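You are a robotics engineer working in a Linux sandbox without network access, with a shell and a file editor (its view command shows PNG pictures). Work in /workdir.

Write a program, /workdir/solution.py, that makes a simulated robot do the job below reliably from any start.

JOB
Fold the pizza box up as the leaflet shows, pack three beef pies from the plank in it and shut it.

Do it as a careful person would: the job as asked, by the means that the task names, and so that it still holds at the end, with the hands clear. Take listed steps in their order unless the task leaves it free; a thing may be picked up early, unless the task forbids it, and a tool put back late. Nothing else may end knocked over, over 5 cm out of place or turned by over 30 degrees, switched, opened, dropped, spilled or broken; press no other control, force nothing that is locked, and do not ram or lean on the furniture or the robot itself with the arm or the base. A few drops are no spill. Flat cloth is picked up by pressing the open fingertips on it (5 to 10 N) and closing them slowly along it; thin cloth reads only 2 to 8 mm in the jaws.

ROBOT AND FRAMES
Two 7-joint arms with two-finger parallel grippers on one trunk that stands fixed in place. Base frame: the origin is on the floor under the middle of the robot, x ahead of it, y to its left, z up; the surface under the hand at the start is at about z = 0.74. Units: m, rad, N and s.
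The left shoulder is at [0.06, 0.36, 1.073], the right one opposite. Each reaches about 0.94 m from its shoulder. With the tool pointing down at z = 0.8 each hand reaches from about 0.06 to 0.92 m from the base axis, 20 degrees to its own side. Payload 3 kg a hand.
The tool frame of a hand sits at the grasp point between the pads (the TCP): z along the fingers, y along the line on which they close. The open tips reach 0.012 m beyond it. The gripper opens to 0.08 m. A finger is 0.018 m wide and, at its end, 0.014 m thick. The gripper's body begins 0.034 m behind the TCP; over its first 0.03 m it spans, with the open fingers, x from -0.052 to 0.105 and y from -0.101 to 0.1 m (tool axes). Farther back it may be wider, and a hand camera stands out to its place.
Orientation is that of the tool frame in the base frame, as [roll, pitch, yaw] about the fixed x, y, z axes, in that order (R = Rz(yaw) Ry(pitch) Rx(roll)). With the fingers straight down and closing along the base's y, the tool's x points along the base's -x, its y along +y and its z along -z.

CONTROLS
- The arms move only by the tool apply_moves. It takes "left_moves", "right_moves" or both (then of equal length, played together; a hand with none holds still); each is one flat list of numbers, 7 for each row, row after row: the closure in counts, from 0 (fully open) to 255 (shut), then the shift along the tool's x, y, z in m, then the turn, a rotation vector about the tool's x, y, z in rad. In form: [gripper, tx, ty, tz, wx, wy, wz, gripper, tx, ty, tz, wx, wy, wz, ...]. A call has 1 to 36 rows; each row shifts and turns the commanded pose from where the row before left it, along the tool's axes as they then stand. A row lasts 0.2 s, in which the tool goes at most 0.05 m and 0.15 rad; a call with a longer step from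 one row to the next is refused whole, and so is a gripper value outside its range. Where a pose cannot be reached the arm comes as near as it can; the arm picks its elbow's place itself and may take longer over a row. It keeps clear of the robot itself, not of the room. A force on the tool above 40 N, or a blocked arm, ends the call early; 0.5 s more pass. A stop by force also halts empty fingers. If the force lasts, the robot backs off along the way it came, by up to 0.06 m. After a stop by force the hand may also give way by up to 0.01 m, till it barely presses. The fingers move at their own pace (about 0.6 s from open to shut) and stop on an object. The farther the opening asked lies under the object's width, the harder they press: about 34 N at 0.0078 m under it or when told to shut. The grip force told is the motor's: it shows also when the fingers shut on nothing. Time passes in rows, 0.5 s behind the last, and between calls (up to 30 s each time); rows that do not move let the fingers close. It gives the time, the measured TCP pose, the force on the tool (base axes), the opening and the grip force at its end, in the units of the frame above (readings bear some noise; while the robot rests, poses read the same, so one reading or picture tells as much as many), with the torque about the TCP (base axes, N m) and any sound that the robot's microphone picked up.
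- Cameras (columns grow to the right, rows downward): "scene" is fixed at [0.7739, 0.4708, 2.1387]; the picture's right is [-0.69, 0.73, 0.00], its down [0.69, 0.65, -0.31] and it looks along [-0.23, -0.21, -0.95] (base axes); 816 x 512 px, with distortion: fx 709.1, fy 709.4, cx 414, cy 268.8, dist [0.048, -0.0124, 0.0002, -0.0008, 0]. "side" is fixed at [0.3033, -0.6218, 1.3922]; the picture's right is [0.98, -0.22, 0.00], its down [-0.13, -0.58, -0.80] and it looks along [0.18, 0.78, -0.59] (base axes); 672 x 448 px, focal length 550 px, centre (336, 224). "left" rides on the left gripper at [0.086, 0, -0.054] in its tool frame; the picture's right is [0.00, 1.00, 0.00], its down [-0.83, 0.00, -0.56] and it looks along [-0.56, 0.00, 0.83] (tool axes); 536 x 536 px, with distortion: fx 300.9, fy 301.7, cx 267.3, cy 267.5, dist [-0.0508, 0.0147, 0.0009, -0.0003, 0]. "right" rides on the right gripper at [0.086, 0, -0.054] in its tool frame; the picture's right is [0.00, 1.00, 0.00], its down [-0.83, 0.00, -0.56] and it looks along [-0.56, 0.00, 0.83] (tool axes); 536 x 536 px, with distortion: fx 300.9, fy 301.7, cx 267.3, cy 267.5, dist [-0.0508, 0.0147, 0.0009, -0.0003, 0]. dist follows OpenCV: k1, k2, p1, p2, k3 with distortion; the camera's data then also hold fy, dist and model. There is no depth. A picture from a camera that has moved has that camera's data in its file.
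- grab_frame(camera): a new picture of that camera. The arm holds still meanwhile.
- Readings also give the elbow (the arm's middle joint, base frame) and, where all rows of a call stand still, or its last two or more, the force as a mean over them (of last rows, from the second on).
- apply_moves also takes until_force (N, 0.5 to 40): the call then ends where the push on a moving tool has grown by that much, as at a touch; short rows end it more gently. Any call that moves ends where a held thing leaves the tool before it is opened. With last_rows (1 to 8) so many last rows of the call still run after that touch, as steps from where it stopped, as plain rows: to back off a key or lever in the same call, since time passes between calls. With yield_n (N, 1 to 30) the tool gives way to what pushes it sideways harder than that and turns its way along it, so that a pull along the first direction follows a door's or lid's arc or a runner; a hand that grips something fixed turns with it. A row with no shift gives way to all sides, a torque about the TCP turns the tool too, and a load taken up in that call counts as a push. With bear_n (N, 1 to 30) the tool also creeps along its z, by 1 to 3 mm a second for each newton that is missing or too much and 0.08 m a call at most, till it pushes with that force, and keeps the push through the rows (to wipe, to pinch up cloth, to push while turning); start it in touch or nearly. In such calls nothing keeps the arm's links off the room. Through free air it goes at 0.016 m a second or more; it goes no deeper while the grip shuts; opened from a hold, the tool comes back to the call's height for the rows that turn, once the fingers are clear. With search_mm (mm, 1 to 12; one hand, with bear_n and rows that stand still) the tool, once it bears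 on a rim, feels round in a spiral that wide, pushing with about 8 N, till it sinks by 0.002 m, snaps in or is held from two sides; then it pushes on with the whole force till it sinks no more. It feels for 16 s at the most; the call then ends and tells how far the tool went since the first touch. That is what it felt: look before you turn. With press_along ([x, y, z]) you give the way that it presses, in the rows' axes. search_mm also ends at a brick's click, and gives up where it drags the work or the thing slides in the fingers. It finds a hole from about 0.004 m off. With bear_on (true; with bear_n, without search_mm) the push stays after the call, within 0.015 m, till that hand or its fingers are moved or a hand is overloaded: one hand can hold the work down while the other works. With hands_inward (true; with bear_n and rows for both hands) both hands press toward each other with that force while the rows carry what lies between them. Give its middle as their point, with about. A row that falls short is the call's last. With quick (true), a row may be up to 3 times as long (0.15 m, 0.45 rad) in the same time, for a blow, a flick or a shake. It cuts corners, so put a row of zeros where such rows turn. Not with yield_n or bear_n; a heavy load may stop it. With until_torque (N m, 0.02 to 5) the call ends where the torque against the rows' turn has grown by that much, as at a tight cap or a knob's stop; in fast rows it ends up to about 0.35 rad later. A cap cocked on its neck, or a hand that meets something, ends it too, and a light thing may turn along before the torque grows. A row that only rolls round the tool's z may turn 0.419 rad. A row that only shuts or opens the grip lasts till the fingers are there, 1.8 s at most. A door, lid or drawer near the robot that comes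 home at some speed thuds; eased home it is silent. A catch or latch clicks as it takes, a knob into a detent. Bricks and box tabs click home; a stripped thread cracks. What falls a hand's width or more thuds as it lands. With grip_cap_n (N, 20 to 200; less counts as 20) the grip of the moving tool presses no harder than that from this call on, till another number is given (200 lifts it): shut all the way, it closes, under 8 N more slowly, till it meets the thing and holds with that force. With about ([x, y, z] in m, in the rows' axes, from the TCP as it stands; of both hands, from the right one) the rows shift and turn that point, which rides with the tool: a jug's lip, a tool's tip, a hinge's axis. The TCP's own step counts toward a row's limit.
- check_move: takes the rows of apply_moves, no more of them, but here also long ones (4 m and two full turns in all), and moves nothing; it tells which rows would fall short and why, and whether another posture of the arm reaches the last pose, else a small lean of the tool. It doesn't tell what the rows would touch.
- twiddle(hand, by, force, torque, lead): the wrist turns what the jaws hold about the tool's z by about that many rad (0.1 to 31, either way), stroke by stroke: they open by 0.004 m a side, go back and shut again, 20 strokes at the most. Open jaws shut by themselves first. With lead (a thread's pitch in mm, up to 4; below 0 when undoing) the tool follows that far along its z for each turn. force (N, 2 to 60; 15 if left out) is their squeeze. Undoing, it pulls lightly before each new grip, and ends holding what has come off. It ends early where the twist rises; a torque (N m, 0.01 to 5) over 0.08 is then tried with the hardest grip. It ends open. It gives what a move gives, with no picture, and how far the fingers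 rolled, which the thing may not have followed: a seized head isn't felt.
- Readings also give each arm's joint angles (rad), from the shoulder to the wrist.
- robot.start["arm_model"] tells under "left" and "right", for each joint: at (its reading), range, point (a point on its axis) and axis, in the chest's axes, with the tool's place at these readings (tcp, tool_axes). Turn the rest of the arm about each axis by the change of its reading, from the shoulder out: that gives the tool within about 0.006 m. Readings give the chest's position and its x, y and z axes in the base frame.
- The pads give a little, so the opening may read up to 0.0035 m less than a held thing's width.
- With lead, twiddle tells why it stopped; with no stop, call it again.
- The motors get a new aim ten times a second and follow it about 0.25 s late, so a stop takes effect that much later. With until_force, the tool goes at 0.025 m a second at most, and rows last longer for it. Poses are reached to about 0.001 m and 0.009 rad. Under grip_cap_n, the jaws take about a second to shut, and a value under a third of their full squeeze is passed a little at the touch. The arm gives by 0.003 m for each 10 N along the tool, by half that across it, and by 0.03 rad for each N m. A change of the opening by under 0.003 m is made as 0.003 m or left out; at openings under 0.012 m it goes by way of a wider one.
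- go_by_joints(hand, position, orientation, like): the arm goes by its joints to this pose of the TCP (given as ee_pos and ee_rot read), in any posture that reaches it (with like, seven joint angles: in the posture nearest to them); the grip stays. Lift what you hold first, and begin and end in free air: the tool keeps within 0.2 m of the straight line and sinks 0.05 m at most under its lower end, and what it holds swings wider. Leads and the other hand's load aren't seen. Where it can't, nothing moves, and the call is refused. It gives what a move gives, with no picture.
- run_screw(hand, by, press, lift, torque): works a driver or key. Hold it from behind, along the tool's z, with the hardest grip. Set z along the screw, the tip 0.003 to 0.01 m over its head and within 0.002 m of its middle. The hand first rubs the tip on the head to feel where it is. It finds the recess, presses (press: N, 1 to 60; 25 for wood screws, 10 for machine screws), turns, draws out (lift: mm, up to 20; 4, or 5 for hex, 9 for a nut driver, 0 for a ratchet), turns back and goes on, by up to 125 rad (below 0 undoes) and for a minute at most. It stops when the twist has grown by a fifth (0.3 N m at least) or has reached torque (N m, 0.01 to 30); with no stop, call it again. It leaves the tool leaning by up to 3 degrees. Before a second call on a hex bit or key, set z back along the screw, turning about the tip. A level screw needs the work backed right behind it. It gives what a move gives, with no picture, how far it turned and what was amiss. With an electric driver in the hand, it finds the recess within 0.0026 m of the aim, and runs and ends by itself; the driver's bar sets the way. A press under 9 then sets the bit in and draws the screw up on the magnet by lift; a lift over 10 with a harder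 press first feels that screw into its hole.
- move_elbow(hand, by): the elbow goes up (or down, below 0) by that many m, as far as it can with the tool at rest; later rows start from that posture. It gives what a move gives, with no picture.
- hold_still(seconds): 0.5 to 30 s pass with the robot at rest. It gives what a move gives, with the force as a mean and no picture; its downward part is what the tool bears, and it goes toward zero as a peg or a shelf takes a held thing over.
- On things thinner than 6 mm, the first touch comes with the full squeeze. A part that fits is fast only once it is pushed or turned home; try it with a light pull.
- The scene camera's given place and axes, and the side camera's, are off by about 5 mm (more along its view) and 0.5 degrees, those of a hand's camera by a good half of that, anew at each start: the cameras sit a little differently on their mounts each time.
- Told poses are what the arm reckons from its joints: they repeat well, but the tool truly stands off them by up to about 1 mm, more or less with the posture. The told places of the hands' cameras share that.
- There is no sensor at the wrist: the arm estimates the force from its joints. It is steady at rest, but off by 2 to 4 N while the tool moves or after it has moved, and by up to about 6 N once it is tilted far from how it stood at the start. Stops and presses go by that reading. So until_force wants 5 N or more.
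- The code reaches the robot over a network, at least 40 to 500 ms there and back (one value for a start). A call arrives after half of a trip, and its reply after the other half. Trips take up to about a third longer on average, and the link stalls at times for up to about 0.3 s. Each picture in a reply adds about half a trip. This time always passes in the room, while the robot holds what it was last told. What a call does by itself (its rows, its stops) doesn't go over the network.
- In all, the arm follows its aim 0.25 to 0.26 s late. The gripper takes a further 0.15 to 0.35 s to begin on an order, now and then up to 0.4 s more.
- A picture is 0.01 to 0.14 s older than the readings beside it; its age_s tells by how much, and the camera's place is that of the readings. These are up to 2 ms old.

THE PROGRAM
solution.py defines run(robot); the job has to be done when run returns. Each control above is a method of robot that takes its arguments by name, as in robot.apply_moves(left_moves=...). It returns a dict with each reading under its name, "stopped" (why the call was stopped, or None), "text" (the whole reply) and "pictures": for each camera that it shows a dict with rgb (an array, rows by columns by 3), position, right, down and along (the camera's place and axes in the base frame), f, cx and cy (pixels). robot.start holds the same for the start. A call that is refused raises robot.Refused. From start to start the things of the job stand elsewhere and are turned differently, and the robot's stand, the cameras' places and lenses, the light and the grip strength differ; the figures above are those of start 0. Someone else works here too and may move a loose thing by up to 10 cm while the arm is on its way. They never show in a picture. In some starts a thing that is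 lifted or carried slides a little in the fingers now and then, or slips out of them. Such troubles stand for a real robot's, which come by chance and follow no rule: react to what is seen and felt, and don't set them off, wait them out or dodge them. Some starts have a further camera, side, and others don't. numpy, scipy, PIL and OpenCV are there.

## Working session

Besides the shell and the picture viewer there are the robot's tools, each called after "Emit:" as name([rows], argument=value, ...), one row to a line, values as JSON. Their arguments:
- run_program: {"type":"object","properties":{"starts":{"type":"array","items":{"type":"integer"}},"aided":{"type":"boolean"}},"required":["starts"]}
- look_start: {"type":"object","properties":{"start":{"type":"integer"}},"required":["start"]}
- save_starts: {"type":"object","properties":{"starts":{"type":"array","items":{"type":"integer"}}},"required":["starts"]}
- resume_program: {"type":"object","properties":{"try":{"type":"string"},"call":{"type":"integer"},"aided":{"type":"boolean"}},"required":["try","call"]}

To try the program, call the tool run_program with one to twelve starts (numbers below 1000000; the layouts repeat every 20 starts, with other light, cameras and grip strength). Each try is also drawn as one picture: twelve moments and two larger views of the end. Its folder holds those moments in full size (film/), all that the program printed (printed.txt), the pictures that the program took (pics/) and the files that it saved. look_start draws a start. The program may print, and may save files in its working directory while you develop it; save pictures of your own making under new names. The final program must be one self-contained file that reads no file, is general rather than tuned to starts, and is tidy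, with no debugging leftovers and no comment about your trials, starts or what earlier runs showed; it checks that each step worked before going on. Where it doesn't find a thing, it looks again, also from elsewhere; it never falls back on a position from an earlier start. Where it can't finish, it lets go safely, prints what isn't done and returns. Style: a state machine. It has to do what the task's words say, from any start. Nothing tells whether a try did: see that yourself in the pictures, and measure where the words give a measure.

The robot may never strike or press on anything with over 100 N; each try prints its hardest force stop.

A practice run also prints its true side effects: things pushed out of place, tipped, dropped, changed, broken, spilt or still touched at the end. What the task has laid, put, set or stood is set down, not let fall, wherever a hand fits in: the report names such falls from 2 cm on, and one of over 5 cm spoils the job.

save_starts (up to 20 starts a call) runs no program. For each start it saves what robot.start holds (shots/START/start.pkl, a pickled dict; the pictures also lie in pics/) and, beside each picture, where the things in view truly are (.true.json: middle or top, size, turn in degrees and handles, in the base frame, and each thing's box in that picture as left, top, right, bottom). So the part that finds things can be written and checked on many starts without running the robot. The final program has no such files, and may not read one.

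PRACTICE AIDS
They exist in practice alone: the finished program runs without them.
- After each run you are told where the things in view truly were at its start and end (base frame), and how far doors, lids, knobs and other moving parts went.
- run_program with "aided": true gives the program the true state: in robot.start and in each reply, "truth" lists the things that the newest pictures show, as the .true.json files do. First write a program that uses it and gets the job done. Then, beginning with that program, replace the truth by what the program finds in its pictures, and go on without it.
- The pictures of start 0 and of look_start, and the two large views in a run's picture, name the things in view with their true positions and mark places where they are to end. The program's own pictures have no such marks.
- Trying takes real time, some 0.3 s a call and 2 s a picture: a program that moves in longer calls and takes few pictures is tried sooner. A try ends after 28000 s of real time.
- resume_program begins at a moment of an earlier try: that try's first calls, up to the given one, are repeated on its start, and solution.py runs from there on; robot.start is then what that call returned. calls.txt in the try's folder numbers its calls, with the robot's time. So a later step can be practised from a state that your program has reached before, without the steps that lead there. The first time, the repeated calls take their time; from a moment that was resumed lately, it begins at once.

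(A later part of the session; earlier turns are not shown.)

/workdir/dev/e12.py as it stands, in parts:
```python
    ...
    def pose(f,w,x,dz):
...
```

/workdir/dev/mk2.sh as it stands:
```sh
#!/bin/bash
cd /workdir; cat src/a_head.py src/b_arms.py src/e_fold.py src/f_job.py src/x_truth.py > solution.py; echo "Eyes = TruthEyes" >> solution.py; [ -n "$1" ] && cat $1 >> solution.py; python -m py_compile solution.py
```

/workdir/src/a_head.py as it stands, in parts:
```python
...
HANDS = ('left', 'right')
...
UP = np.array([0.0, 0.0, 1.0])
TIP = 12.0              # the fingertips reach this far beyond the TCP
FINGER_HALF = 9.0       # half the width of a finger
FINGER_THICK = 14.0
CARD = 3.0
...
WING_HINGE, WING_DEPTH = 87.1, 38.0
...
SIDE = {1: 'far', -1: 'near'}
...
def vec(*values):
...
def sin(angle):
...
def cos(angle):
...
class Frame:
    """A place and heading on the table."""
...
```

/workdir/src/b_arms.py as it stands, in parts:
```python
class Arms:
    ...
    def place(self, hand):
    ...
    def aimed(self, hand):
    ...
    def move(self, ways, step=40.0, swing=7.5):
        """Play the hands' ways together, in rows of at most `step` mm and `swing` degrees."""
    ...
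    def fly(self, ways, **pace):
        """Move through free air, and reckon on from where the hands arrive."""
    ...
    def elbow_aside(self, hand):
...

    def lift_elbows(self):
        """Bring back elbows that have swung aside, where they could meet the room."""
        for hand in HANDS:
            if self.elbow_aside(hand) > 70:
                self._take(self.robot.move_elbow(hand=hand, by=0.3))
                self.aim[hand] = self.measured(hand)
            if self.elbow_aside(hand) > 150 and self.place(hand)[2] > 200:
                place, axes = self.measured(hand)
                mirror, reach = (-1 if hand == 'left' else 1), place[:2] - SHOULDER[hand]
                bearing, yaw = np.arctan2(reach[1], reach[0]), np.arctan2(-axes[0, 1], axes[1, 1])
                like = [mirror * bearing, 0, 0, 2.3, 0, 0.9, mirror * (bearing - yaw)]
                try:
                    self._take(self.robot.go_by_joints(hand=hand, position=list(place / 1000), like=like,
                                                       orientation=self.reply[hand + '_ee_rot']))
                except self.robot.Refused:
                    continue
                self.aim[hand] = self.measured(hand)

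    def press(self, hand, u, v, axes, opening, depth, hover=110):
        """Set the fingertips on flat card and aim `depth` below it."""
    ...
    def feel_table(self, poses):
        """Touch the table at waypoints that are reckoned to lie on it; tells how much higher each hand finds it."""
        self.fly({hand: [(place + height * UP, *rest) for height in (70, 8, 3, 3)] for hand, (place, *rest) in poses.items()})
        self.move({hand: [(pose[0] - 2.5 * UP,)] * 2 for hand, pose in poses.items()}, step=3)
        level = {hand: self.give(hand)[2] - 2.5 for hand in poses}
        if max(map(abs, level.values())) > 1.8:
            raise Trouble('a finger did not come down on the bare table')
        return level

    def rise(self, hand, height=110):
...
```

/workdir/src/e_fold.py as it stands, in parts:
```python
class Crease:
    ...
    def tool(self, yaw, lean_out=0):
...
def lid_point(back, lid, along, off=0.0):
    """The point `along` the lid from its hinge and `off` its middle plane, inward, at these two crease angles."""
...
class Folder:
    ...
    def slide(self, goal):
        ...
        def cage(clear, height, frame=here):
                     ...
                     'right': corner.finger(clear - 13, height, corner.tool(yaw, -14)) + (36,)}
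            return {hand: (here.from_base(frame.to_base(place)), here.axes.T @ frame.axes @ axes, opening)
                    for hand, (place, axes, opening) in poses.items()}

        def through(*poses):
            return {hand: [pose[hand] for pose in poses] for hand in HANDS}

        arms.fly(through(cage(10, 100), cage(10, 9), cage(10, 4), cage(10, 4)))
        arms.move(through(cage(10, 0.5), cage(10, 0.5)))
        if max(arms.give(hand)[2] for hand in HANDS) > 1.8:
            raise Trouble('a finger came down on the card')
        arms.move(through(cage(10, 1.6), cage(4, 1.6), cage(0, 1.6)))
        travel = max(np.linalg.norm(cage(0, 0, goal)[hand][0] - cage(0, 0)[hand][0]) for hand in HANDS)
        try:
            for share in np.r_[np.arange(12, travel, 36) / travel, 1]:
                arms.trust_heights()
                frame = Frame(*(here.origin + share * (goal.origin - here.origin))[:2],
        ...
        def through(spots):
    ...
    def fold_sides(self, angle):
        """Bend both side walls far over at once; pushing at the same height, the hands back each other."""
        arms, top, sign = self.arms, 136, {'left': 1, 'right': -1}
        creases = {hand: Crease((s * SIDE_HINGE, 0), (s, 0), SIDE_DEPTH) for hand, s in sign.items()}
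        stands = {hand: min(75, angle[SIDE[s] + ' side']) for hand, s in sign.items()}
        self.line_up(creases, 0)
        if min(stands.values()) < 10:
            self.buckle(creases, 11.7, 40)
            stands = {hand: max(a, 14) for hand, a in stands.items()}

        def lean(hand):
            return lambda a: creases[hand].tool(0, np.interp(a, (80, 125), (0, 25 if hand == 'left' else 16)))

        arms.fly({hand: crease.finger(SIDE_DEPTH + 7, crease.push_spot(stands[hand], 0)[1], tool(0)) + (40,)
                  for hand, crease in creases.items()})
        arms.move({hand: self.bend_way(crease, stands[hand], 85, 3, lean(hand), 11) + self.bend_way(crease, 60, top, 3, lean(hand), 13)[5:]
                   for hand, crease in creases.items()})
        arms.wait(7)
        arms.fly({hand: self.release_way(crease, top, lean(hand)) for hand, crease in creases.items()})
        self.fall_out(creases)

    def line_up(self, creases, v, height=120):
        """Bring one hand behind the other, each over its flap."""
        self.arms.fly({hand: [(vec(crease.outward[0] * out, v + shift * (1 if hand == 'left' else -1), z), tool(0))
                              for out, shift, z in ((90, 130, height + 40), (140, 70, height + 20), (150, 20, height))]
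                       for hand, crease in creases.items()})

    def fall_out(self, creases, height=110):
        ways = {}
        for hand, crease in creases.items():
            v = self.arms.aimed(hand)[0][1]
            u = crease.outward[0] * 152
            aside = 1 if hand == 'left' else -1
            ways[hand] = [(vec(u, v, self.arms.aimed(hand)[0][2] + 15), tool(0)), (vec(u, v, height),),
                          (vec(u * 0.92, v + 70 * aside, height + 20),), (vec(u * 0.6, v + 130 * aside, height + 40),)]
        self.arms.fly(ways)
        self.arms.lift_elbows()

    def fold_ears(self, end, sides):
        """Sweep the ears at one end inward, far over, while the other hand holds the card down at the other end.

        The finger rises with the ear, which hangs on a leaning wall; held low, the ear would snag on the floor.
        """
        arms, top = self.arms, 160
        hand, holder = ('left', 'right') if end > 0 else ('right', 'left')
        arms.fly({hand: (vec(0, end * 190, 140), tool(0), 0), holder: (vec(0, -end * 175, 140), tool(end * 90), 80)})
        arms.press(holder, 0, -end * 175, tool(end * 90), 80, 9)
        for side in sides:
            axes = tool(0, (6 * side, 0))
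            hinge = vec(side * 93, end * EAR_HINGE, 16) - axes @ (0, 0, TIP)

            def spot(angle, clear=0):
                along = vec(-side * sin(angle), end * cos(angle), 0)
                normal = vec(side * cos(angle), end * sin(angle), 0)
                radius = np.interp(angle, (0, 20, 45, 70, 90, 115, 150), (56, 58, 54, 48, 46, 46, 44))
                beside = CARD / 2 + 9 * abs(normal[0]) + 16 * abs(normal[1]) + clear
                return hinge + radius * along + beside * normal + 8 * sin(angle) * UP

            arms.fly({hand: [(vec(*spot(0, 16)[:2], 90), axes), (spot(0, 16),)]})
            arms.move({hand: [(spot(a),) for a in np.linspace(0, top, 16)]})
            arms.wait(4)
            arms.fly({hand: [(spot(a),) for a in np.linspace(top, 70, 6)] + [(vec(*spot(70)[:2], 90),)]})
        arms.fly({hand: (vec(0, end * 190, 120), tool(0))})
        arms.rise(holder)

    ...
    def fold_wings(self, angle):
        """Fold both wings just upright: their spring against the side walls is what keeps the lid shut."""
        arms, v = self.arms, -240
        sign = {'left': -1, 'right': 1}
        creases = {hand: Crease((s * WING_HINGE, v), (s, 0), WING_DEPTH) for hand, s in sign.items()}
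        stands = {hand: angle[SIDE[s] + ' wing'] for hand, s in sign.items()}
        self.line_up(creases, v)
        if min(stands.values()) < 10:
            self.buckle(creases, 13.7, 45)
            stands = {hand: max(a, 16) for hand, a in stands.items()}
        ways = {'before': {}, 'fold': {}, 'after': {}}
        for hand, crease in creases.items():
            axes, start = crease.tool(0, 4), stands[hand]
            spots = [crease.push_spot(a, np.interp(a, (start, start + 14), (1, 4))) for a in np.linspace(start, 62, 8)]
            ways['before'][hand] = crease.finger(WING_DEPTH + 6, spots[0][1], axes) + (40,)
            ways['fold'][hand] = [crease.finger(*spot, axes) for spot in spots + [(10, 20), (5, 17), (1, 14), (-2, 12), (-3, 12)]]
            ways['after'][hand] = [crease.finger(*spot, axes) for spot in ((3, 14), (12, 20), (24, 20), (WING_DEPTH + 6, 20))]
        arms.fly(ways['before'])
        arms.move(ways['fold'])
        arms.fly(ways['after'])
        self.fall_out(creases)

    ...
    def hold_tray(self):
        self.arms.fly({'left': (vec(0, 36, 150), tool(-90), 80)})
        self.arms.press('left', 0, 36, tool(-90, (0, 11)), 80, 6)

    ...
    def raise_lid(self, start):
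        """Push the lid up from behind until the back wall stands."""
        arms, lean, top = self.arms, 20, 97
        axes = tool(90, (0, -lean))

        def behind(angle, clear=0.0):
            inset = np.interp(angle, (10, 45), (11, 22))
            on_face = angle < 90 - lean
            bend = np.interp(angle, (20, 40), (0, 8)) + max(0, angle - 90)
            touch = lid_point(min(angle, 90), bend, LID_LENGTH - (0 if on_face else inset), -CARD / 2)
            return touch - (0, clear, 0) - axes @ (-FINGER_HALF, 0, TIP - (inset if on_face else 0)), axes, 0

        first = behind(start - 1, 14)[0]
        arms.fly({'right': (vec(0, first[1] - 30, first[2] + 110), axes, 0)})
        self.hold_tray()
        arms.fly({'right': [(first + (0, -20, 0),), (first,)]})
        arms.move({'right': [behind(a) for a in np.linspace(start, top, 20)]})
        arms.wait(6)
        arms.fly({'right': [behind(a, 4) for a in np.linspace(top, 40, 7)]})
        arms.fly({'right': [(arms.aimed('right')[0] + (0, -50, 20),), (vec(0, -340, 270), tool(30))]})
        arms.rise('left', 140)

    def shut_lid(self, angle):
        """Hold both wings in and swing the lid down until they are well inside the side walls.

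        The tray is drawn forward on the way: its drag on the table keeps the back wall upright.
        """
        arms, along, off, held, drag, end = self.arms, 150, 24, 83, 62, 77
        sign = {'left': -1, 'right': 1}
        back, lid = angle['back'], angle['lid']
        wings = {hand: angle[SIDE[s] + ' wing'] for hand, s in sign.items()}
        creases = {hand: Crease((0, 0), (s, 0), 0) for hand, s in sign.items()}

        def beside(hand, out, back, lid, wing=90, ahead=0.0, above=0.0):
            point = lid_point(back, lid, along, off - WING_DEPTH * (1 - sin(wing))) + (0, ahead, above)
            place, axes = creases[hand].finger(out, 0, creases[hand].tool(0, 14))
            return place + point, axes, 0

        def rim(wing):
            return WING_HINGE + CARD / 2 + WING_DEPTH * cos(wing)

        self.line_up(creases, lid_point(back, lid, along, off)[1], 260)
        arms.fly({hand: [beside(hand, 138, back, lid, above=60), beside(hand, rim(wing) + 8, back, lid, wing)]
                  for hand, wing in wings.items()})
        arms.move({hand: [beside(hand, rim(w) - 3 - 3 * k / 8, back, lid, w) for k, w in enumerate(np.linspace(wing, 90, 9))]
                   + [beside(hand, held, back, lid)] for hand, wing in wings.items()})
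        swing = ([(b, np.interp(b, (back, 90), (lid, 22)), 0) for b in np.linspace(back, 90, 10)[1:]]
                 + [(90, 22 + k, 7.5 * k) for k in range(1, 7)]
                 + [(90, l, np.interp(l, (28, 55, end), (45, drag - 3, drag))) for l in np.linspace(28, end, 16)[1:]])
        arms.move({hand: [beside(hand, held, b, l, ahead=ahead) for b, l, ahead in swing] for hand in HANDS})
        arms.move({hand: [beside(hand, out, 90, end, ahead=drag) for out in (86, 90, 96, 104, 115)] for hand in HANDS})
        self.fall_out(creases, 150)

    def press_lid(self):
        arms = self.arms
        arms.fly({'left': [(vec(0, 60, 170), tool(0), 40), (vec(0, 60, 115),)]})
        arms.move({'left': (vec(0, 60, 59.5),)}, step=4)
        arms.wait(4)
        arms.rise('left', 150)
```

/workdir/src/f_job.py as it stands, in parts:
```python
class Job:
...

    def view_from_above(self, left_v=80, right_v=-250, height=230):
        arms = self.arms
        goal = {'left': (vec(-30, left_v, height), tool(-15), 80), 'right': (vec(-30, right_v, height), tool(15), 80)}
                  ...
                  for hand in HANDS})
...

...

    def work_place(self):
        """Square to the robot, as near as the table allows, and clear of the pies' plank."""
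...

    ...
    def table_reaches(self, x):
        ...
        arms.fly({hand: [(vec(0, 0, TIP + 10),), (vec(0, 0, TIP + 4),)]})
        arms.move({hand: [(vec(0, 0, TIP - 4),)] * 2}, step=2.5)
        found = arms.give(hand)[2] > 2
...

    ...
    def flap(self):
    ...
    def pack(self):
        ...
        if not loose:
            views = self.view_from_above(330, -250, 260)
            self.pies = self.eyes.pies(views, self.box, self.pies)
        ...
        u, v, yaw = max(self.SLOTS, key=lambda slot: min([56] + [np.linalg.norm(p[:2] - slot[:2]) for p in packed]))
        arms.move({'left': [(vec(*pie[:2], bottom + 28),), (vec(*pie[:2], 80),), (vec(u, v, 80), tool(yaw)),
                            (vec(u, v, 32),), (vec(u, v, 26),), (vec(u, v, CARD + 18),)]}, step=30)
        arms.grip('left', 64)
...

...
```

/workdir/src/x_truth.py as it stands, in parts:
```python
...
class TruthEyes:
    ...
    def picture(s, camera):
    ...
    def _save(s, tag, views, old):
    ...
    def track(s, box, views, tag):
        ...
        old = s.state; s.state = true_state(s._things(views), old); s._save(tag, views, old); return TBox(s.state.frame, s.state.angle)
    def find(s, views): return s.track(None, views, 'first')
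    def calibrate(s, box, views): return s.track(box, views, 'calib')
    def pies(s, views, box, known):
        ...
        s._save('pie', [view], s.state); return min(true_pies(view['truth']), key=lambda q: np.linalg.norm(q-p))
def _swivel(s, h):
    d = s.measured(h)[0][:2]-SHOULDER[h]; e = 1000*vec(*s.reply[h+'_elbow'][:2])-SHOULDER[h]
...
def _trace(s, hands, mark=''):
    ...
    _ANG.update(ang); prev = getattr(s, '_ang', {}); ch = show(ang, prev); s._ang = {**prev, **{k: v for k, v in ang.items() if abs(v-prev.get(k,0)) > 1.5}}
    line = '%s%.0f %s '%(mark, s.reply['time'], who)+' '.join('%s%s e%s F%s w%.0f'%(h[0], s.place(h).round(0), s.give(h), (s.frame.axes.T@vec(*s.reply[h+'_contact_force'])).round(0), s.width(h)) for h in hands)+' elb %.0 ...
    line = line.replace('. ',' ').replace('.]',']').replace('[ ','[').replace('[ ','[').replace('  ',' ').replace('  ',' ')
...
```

View /workdir/pics/maps.png

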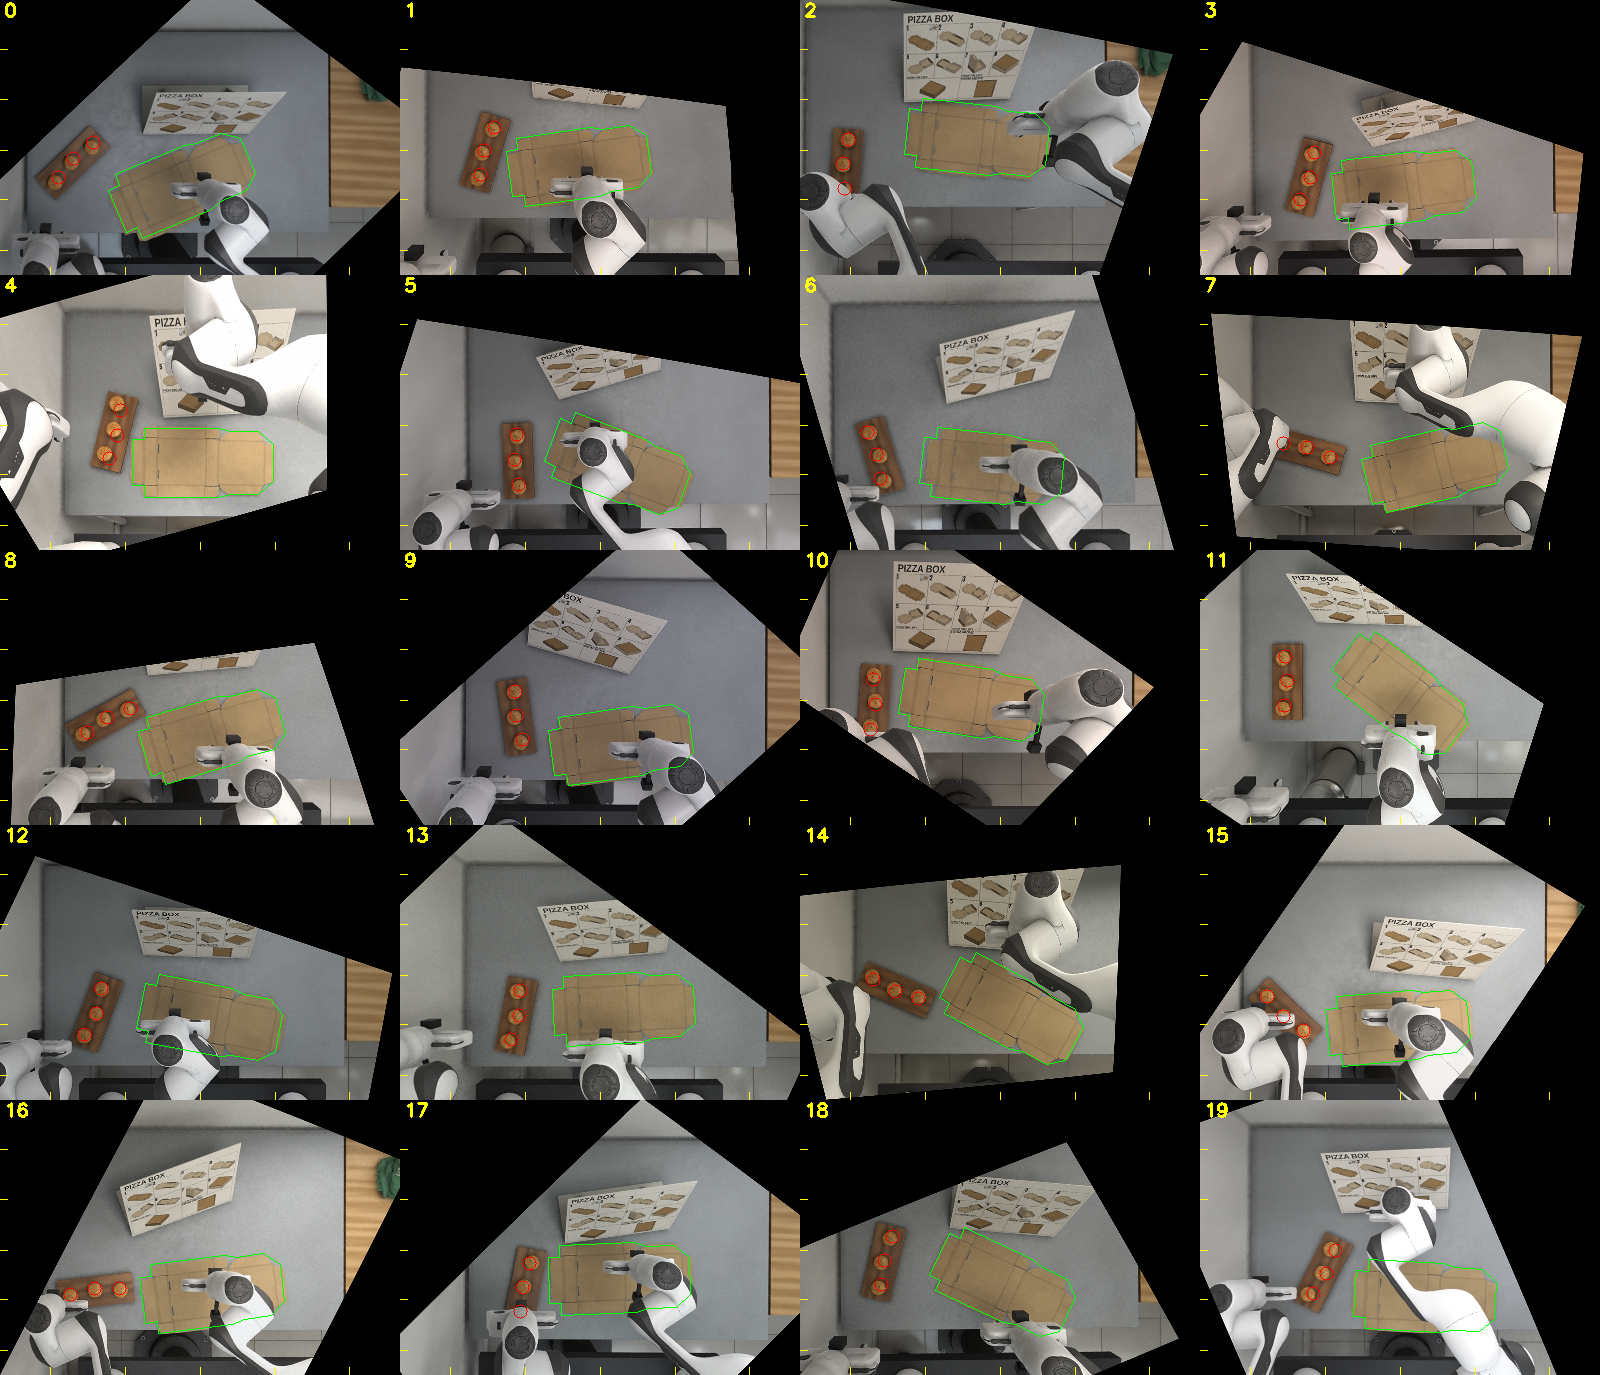

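```bash
cd /workdir; python - <<'E'
import re
def sub(f, a, b, n=1):
    s = open(f).read(); assert s.count(a) >= 1, (f, a); open(f, 'w').write(s.replace(a, b) if n == 0 else s.replace(a, b, n))
B, F, J, X = 'src/b_arms.py', 'src/e_fold.py', 'src/f_job.py', 'src/x_truth.py'
sub(B, "self.move({hand: [(pose[0] - 2.5 * UP,)] * 2 for hand, pose in poses.items()}, step=3)", "self.move({hand: [(pose[0] - 2.5 * UP,)] * 2 for hand, pose in poses.items()}, step=1)")
sub(B, "def lift_elbows(self):", "def lift_elbows(self, limit=40):")
sub(B, "if self.elbow_aside(hand) > 70:", "if self.elbow_aside(hand) > limit:")
sub(F, "arms.move(through(cage(10, 0.5), cage(10, 0.5)))", "arms.move(through(cage(10, 0.5), cage(10, 0.5)), step=1)")
sub(J, "arms.move({hand: [(vec(0, 0, TIP - 4),)] * 2}, step=2.5)", "arms.move({hand: [(vec(0, 0, TIP - 4),)] * 2}, step=1)")
s = open(F).read()
a = s.index("    def fall_out(self"); b = s.index("    def fold_ears(self")
s = s[:a] + '''    def in_line(self):
        left, right = (self.arms.aimed(hand)[0] for hand in HANDS)
        return abs(left[1] - right[1]) < 160 < abs(left[0] - right[0])

    def fall_out(self, height=110):
        """Draw the hands back from the card, lift them and bring them side by side again."""
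        places = {hand: self.arms.aimed(hand)[0] for hand in HANDS}
        ways = {}
        for hand, (u, v, z) in places.items():
            u = 152 * np.sign(2 * u - sum(place[0] for place in places.values()))
            aside, top = (1 if hand == 'left' else -1), max(height, z + 15)
            ways[hand] = [(vec(u, v, z + 15), tool(0)), (vec(u, v, top),), (vec(u * 0.92, v + 70 * aside, top + 20),),
                          (vec(u * 0.5, min(v + 130 * aside, 150), top + 30),)]
        self.arms.fly(ways)
        self.arms.lift_elbows()

''' + s[b:]
a = s.index("    def shut_lid(self"); b = s.index("    def press_lid(self")
s = s[:a] + '''    def shut_lid(self, angle):
        """Hold both wings in with one corner of a fingertip each, and swing the lid down between the side walls.

        The tray is drawn forward all the way: its drag on the table is what sets the back wall upright.
        """
        arms, along, off, held, end = self.arms, 150, 24, 83, 166
        sign = {'left': -1, 'right': 1}
        back, slope = angle['back'], angle['back'] + angle['lid']
        wings = {hand: angle[SIDE[s] + ' wing'] for hand, s in sign.items()}

        def beside(hand, out, slope, wing=90, above=0.0):
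            side, axes = sign[hand], tool(15 * sign[hand], (14 * sign[hand], 0))
            corner = axes @ (side * FINGER_HALF, FINGER_THICK, TIP)
            wall = np.interp(slope, (back + angle['lid'], 80, 100, 115, 125), (back, 66, 78, 86, 90))
            drag = np.interp(slope, (60, 130, end), (0, 42, 50))
            point = lid_point(wall, slope - wall, along, off - WING_DEPTH * (1 - sin(wing)))
            return point + (side * out, drag, above) - corner, axes, 0

        def rim(wing):
            return WING_HINGE + CARD / 2 + WING_DEPTH * cos(wing)

        self.line_up(sign, beside('left', 0, slope)[0][1], 240)
        arms.fly({hand: [beside(hand, 138, slope, above=60), beside(hand, rim(wing) + 8, slope, wing)]
                  for hand, wing in wings.items()})
        arms.move({hand: [beside(hand, rim(w) - 3 - 3 * k / 8, slope, w) for k, w in enumerate(np.linspace(wing, 90, 9))]
                   + [beside(hand, held, slope)] for hand, wing in wings.items()})
        arms.move({hand: [beside(hand, held, s) for s in np.linspace(slope, end, 37)[1:]] for hand in HANDS})
        arms.move({hand: [beside(hand, out, end) for out in (86, 90, 96, 104, 115)] for hand in HANDS})
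        self.fall_out(130)

''' + s[b:]
s = s.replace("self.fall_out(creases)", "self.fall_out()").replace("self.line_up(creases, 0)", "self.line_up(sign, 0)").replace("self.line_up(creases, v)", "self.line_up(sign, v)")
s = s.replace('''    def line_up(self, creases, v, height=120):
        """Bring one hand behind the other, each over its flap."""
        self.arms.fly({hand: [(vec(crease.outward[0] * out, v''', '''    def line_up(self, sign, v, height=120):
        """Bring one hand behind the other, each over its side of the card."""
        self.arms.fly({hand: [(vec(side * out, v''').replace('''(150, 20, height))]
                       for hand, crease in creases.items()})''', '''(150, 20, height))]
                       for hand, side in sign.items()})''')
s = s.replace('''        self.arms.fly({'left': (vec(0, 36, 150), tool(-90), 80)})
        self.arms.press('left', 0, 36, tool(-90, (0, 11)), 80, 6)''', '''        """Bear on the tray near its front, with the wrist well clear of where the lid will swing."""
        axes = tool(-90, (0, 11))
        self.arms.fly({'left': [(vec(0, 46, 150), tool(-90), 80), (vec(0, 46, 90), axes)]})
        self.arms.lift_elbows(15)
        self.arms.press('left', 0, 46, axes, 80, 6, hover=80)''')
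s = s.replace("arms, lean, top = self.arms, 20, 97", "arms, lean, top = self.arms, 20, 92")
open(F, 'w').write(s)
s = open(J).read()
a = s.index("    def view_from_above"); b = s.index("    def work_place")
s = s[:a] + '''    def view(self, left, right):
        """Pictures from both hands, each at (u, v, height, yaw), tipped so that its camera looks well down."""
        arms, ways = self.arms, {}
        for hand, (u, v, height, yaw) in zip(HANDS, (left, right)):
            here = arms.aimed(hand)[0]
            ways[hand] = [(vec(*here[:2], max(height - 50, here[2])),),
                          (vec(u, v, height), tool(yaw, (20 * cos(yaw), 20 * sin(yaw))), 80)]
        arms.fly(ways)
        arms.lift_elbows()
        return [self.eyes.picture(hand) for hand in HANDS]

    def look(self, after):
        high = self.box.angle['back'] > 25 or after in ('lid_up', 'shut')
        views = self.view((0, 70, 200, -10), (20, -230, 280, 10) if high else (0, -230, 200, 10))
        self.box = self.eyes.track(self.box, views, after)
        self.arms.frame = self.box.frame
        self.pies = self.eyes.pies(views, self.box, self.pies)

    def let_go(self):
        arms = self.arms
        away = [self.folder.fall_out] if self.folder.in_line() else [lambda: arms.rise('left', 150), lambda: arms.rise('right', 150)]
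        for step in [arms.back_out] + away:
            try:
                step()
            except Trouble as trouble:
                print(f'letting go: {trouble}')

    def find(self):
        self.arms.frame = Frame(480, 40, 0)
        views = self.view((50, 160, 280, -10), (50, -160, 280, 10))
        self.box = self.eyes.find(views)
        self.arms.frame = self.box.frame
        for left, right in (((20, 60, 200, -10), (20, -230, 200, 10)), ((20, 40, 190, -90), (20, -300, 190, -60)),
                            ((40, 120, 180, 50), (20, -220, 190, 90))):
            views += self.view(left, right)
        self.box = self.eyes.calibrate(self.box, views)
        self.pies = self.eyes.pies(views, self.box, [])

''' + s[b:]
s = s.replace("views = self.view_from_above(330, -250, 260)", "views = self.view((90, 360, 240, 0), (20, -230, 280, 10))")
s = s.replace('''        arms.move({'left': [(vec(*pie[:2], bottom + 28),), (vec(*pie[:2], 80),), (vec(u, v, 80), tool(yaw)),
                            (vec(u, v, 32),), (vec(u, v, 26),), (vec(u, v, CARD + 18),)]}, step=30)''', '''        gate = vec(u, v) + (pie[:2] - (u, v)) * min(1, 185 / np.linalg.norm(pie[:2] - (u, v)))
        arms.move({'left': [(vec(*pie[:2], bottom + 28),), (vec(*pie[:2], 65),), (vec(*gate, 65), tool(yaw)), (vec(*gate, 76),),
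                            (vec(u, v, 76),), (vec(u, v, 60),)]}, step=30)
        self.eyes.holds_pie(self.eyes.picture('left'))
        arms.move({'left': [(vec(u, v, 32),), (vec(u, v, 26),), (vec(u, v, CARD + 18),)]}, step=30)''')
open(J, 'w').write(s)
sub(X, "def _swivel(s, h):", "    def holds_pie(s, view): s._save('held', [view], s.state); return True\ndef _swivel(s, h):")
sub(X, "' elb %.0f %.0f '%(_swivel(s,'left'), _swivel(s,'right'))", "' elb %.0f %.0f y%.0f '%(_swivel(s,'left'), _swivel(s,'right'), 1000*s.reply['left_elbow'][1])")
sub(X, "def find(s, views): return s.track(None, views, 'first')", "def find(s, views): return s.track(None, views, 'first')")
E
python - <<'E'
exec(open('/workdir/src/a_head.py').read())
for s in (-1,1):
    axes=tool(15*s,(14*s,0)); print(axes@(s*9,14,12), min((axes @ (x, y, TIP) for x in (-9, 9) for y in (-14, 14)), key=lambda c: s*c[0]))
E
sed -n '/def pack(/,/def shut(/p' src/f_job.py
```

```text
[14.85400024 11.19359016 -8.66384534] [14.85400024 11.19359016 -8.66384534]
[-14.85400024  11.19359016  -8.66384534] [-14.85400024  11.19359016  -8.66384534]
    def pack(self):
        arms, frame = self.arms, self.box.frame
        packed = [frame.from_base(pie) for pie in self.packed()]
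        loose = [p for p in map(frame.from_base, self.pies) if np.abs(p[:2]).max() >= 70]
        if not loose:
            views = self.view((90, 360, 240, 0), (20, -230, 280, 10))
            self.pies = self.eyes.pies(views, self.box, self.pies)
            return
        pie = min(loose, key=lambda p: p[1])
        others = [p - pie for p in loose if p is not pie]
        yaw = max((0, -30, 30, -60, 60, -90), key=lambda a: -max(
            [0.5] + [abs(tool(a)[:, 1] @ gap) / np.linalg.norm(gap) for gap in others if np.linalg.norm(gap) < 130]))
        arms.fly({'left': (vec(*pie[:2], 130), tool(yaw), 76)})
        arms.lift_elbows()
        pie = frame.from_base(self.eyes.pie_near(self.eyes.picture('left'), frame.to_base(pie)))
        bottom = pie[2] - 14
        arms.fly({'left': [(vec(*pie[:2], 90),), (vec(*pie[:2], bottom + 40),)]})
        arms.move({'left': (vec(*pie[:2], bottom + 18),)}, step=10)
        arms.grip('left', 50)
        u, v, yaw = max(self.SLOTS, key=lambda slot: min([56] + [np.linalg.norm(p[:2] - slot[:2]) for p in packed]))
        gate = vec(u, v) + (pie[:2] - (u, v)) * min(1, 185 / np.linalg.norm(pie[:2] - (u, v)))
        arms.move({'left': [(vec(*pie[:2], bottom + 28),), (vec(*pie[:2], 65),), (vec(*gate, 65), tool(yaw)), (vec(*gate, 76),),
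                            (vec(u, v, 76),), (vec(u, v, 60),)]}, step=30)
        self.eyes.holds_pie(self.eyes.picture('left'))
        arms.move({'left': [(vec(u, v, 32),), (vec(u, v, 26),), (vec(u, v, CARD + 18),)]}, step=30)
        arms.grip('left', 64)
        arms.rise('left', 120)
        self.pies = [p for p in self.pies if np.linalg.norm(p - frame.to_base(pie)) > 40] + [frame.to_base((u, v, 17))]

    def shut(self):
```

```bash
cd /workdir; dev/mk2.sh
```

```text
(no output)
```

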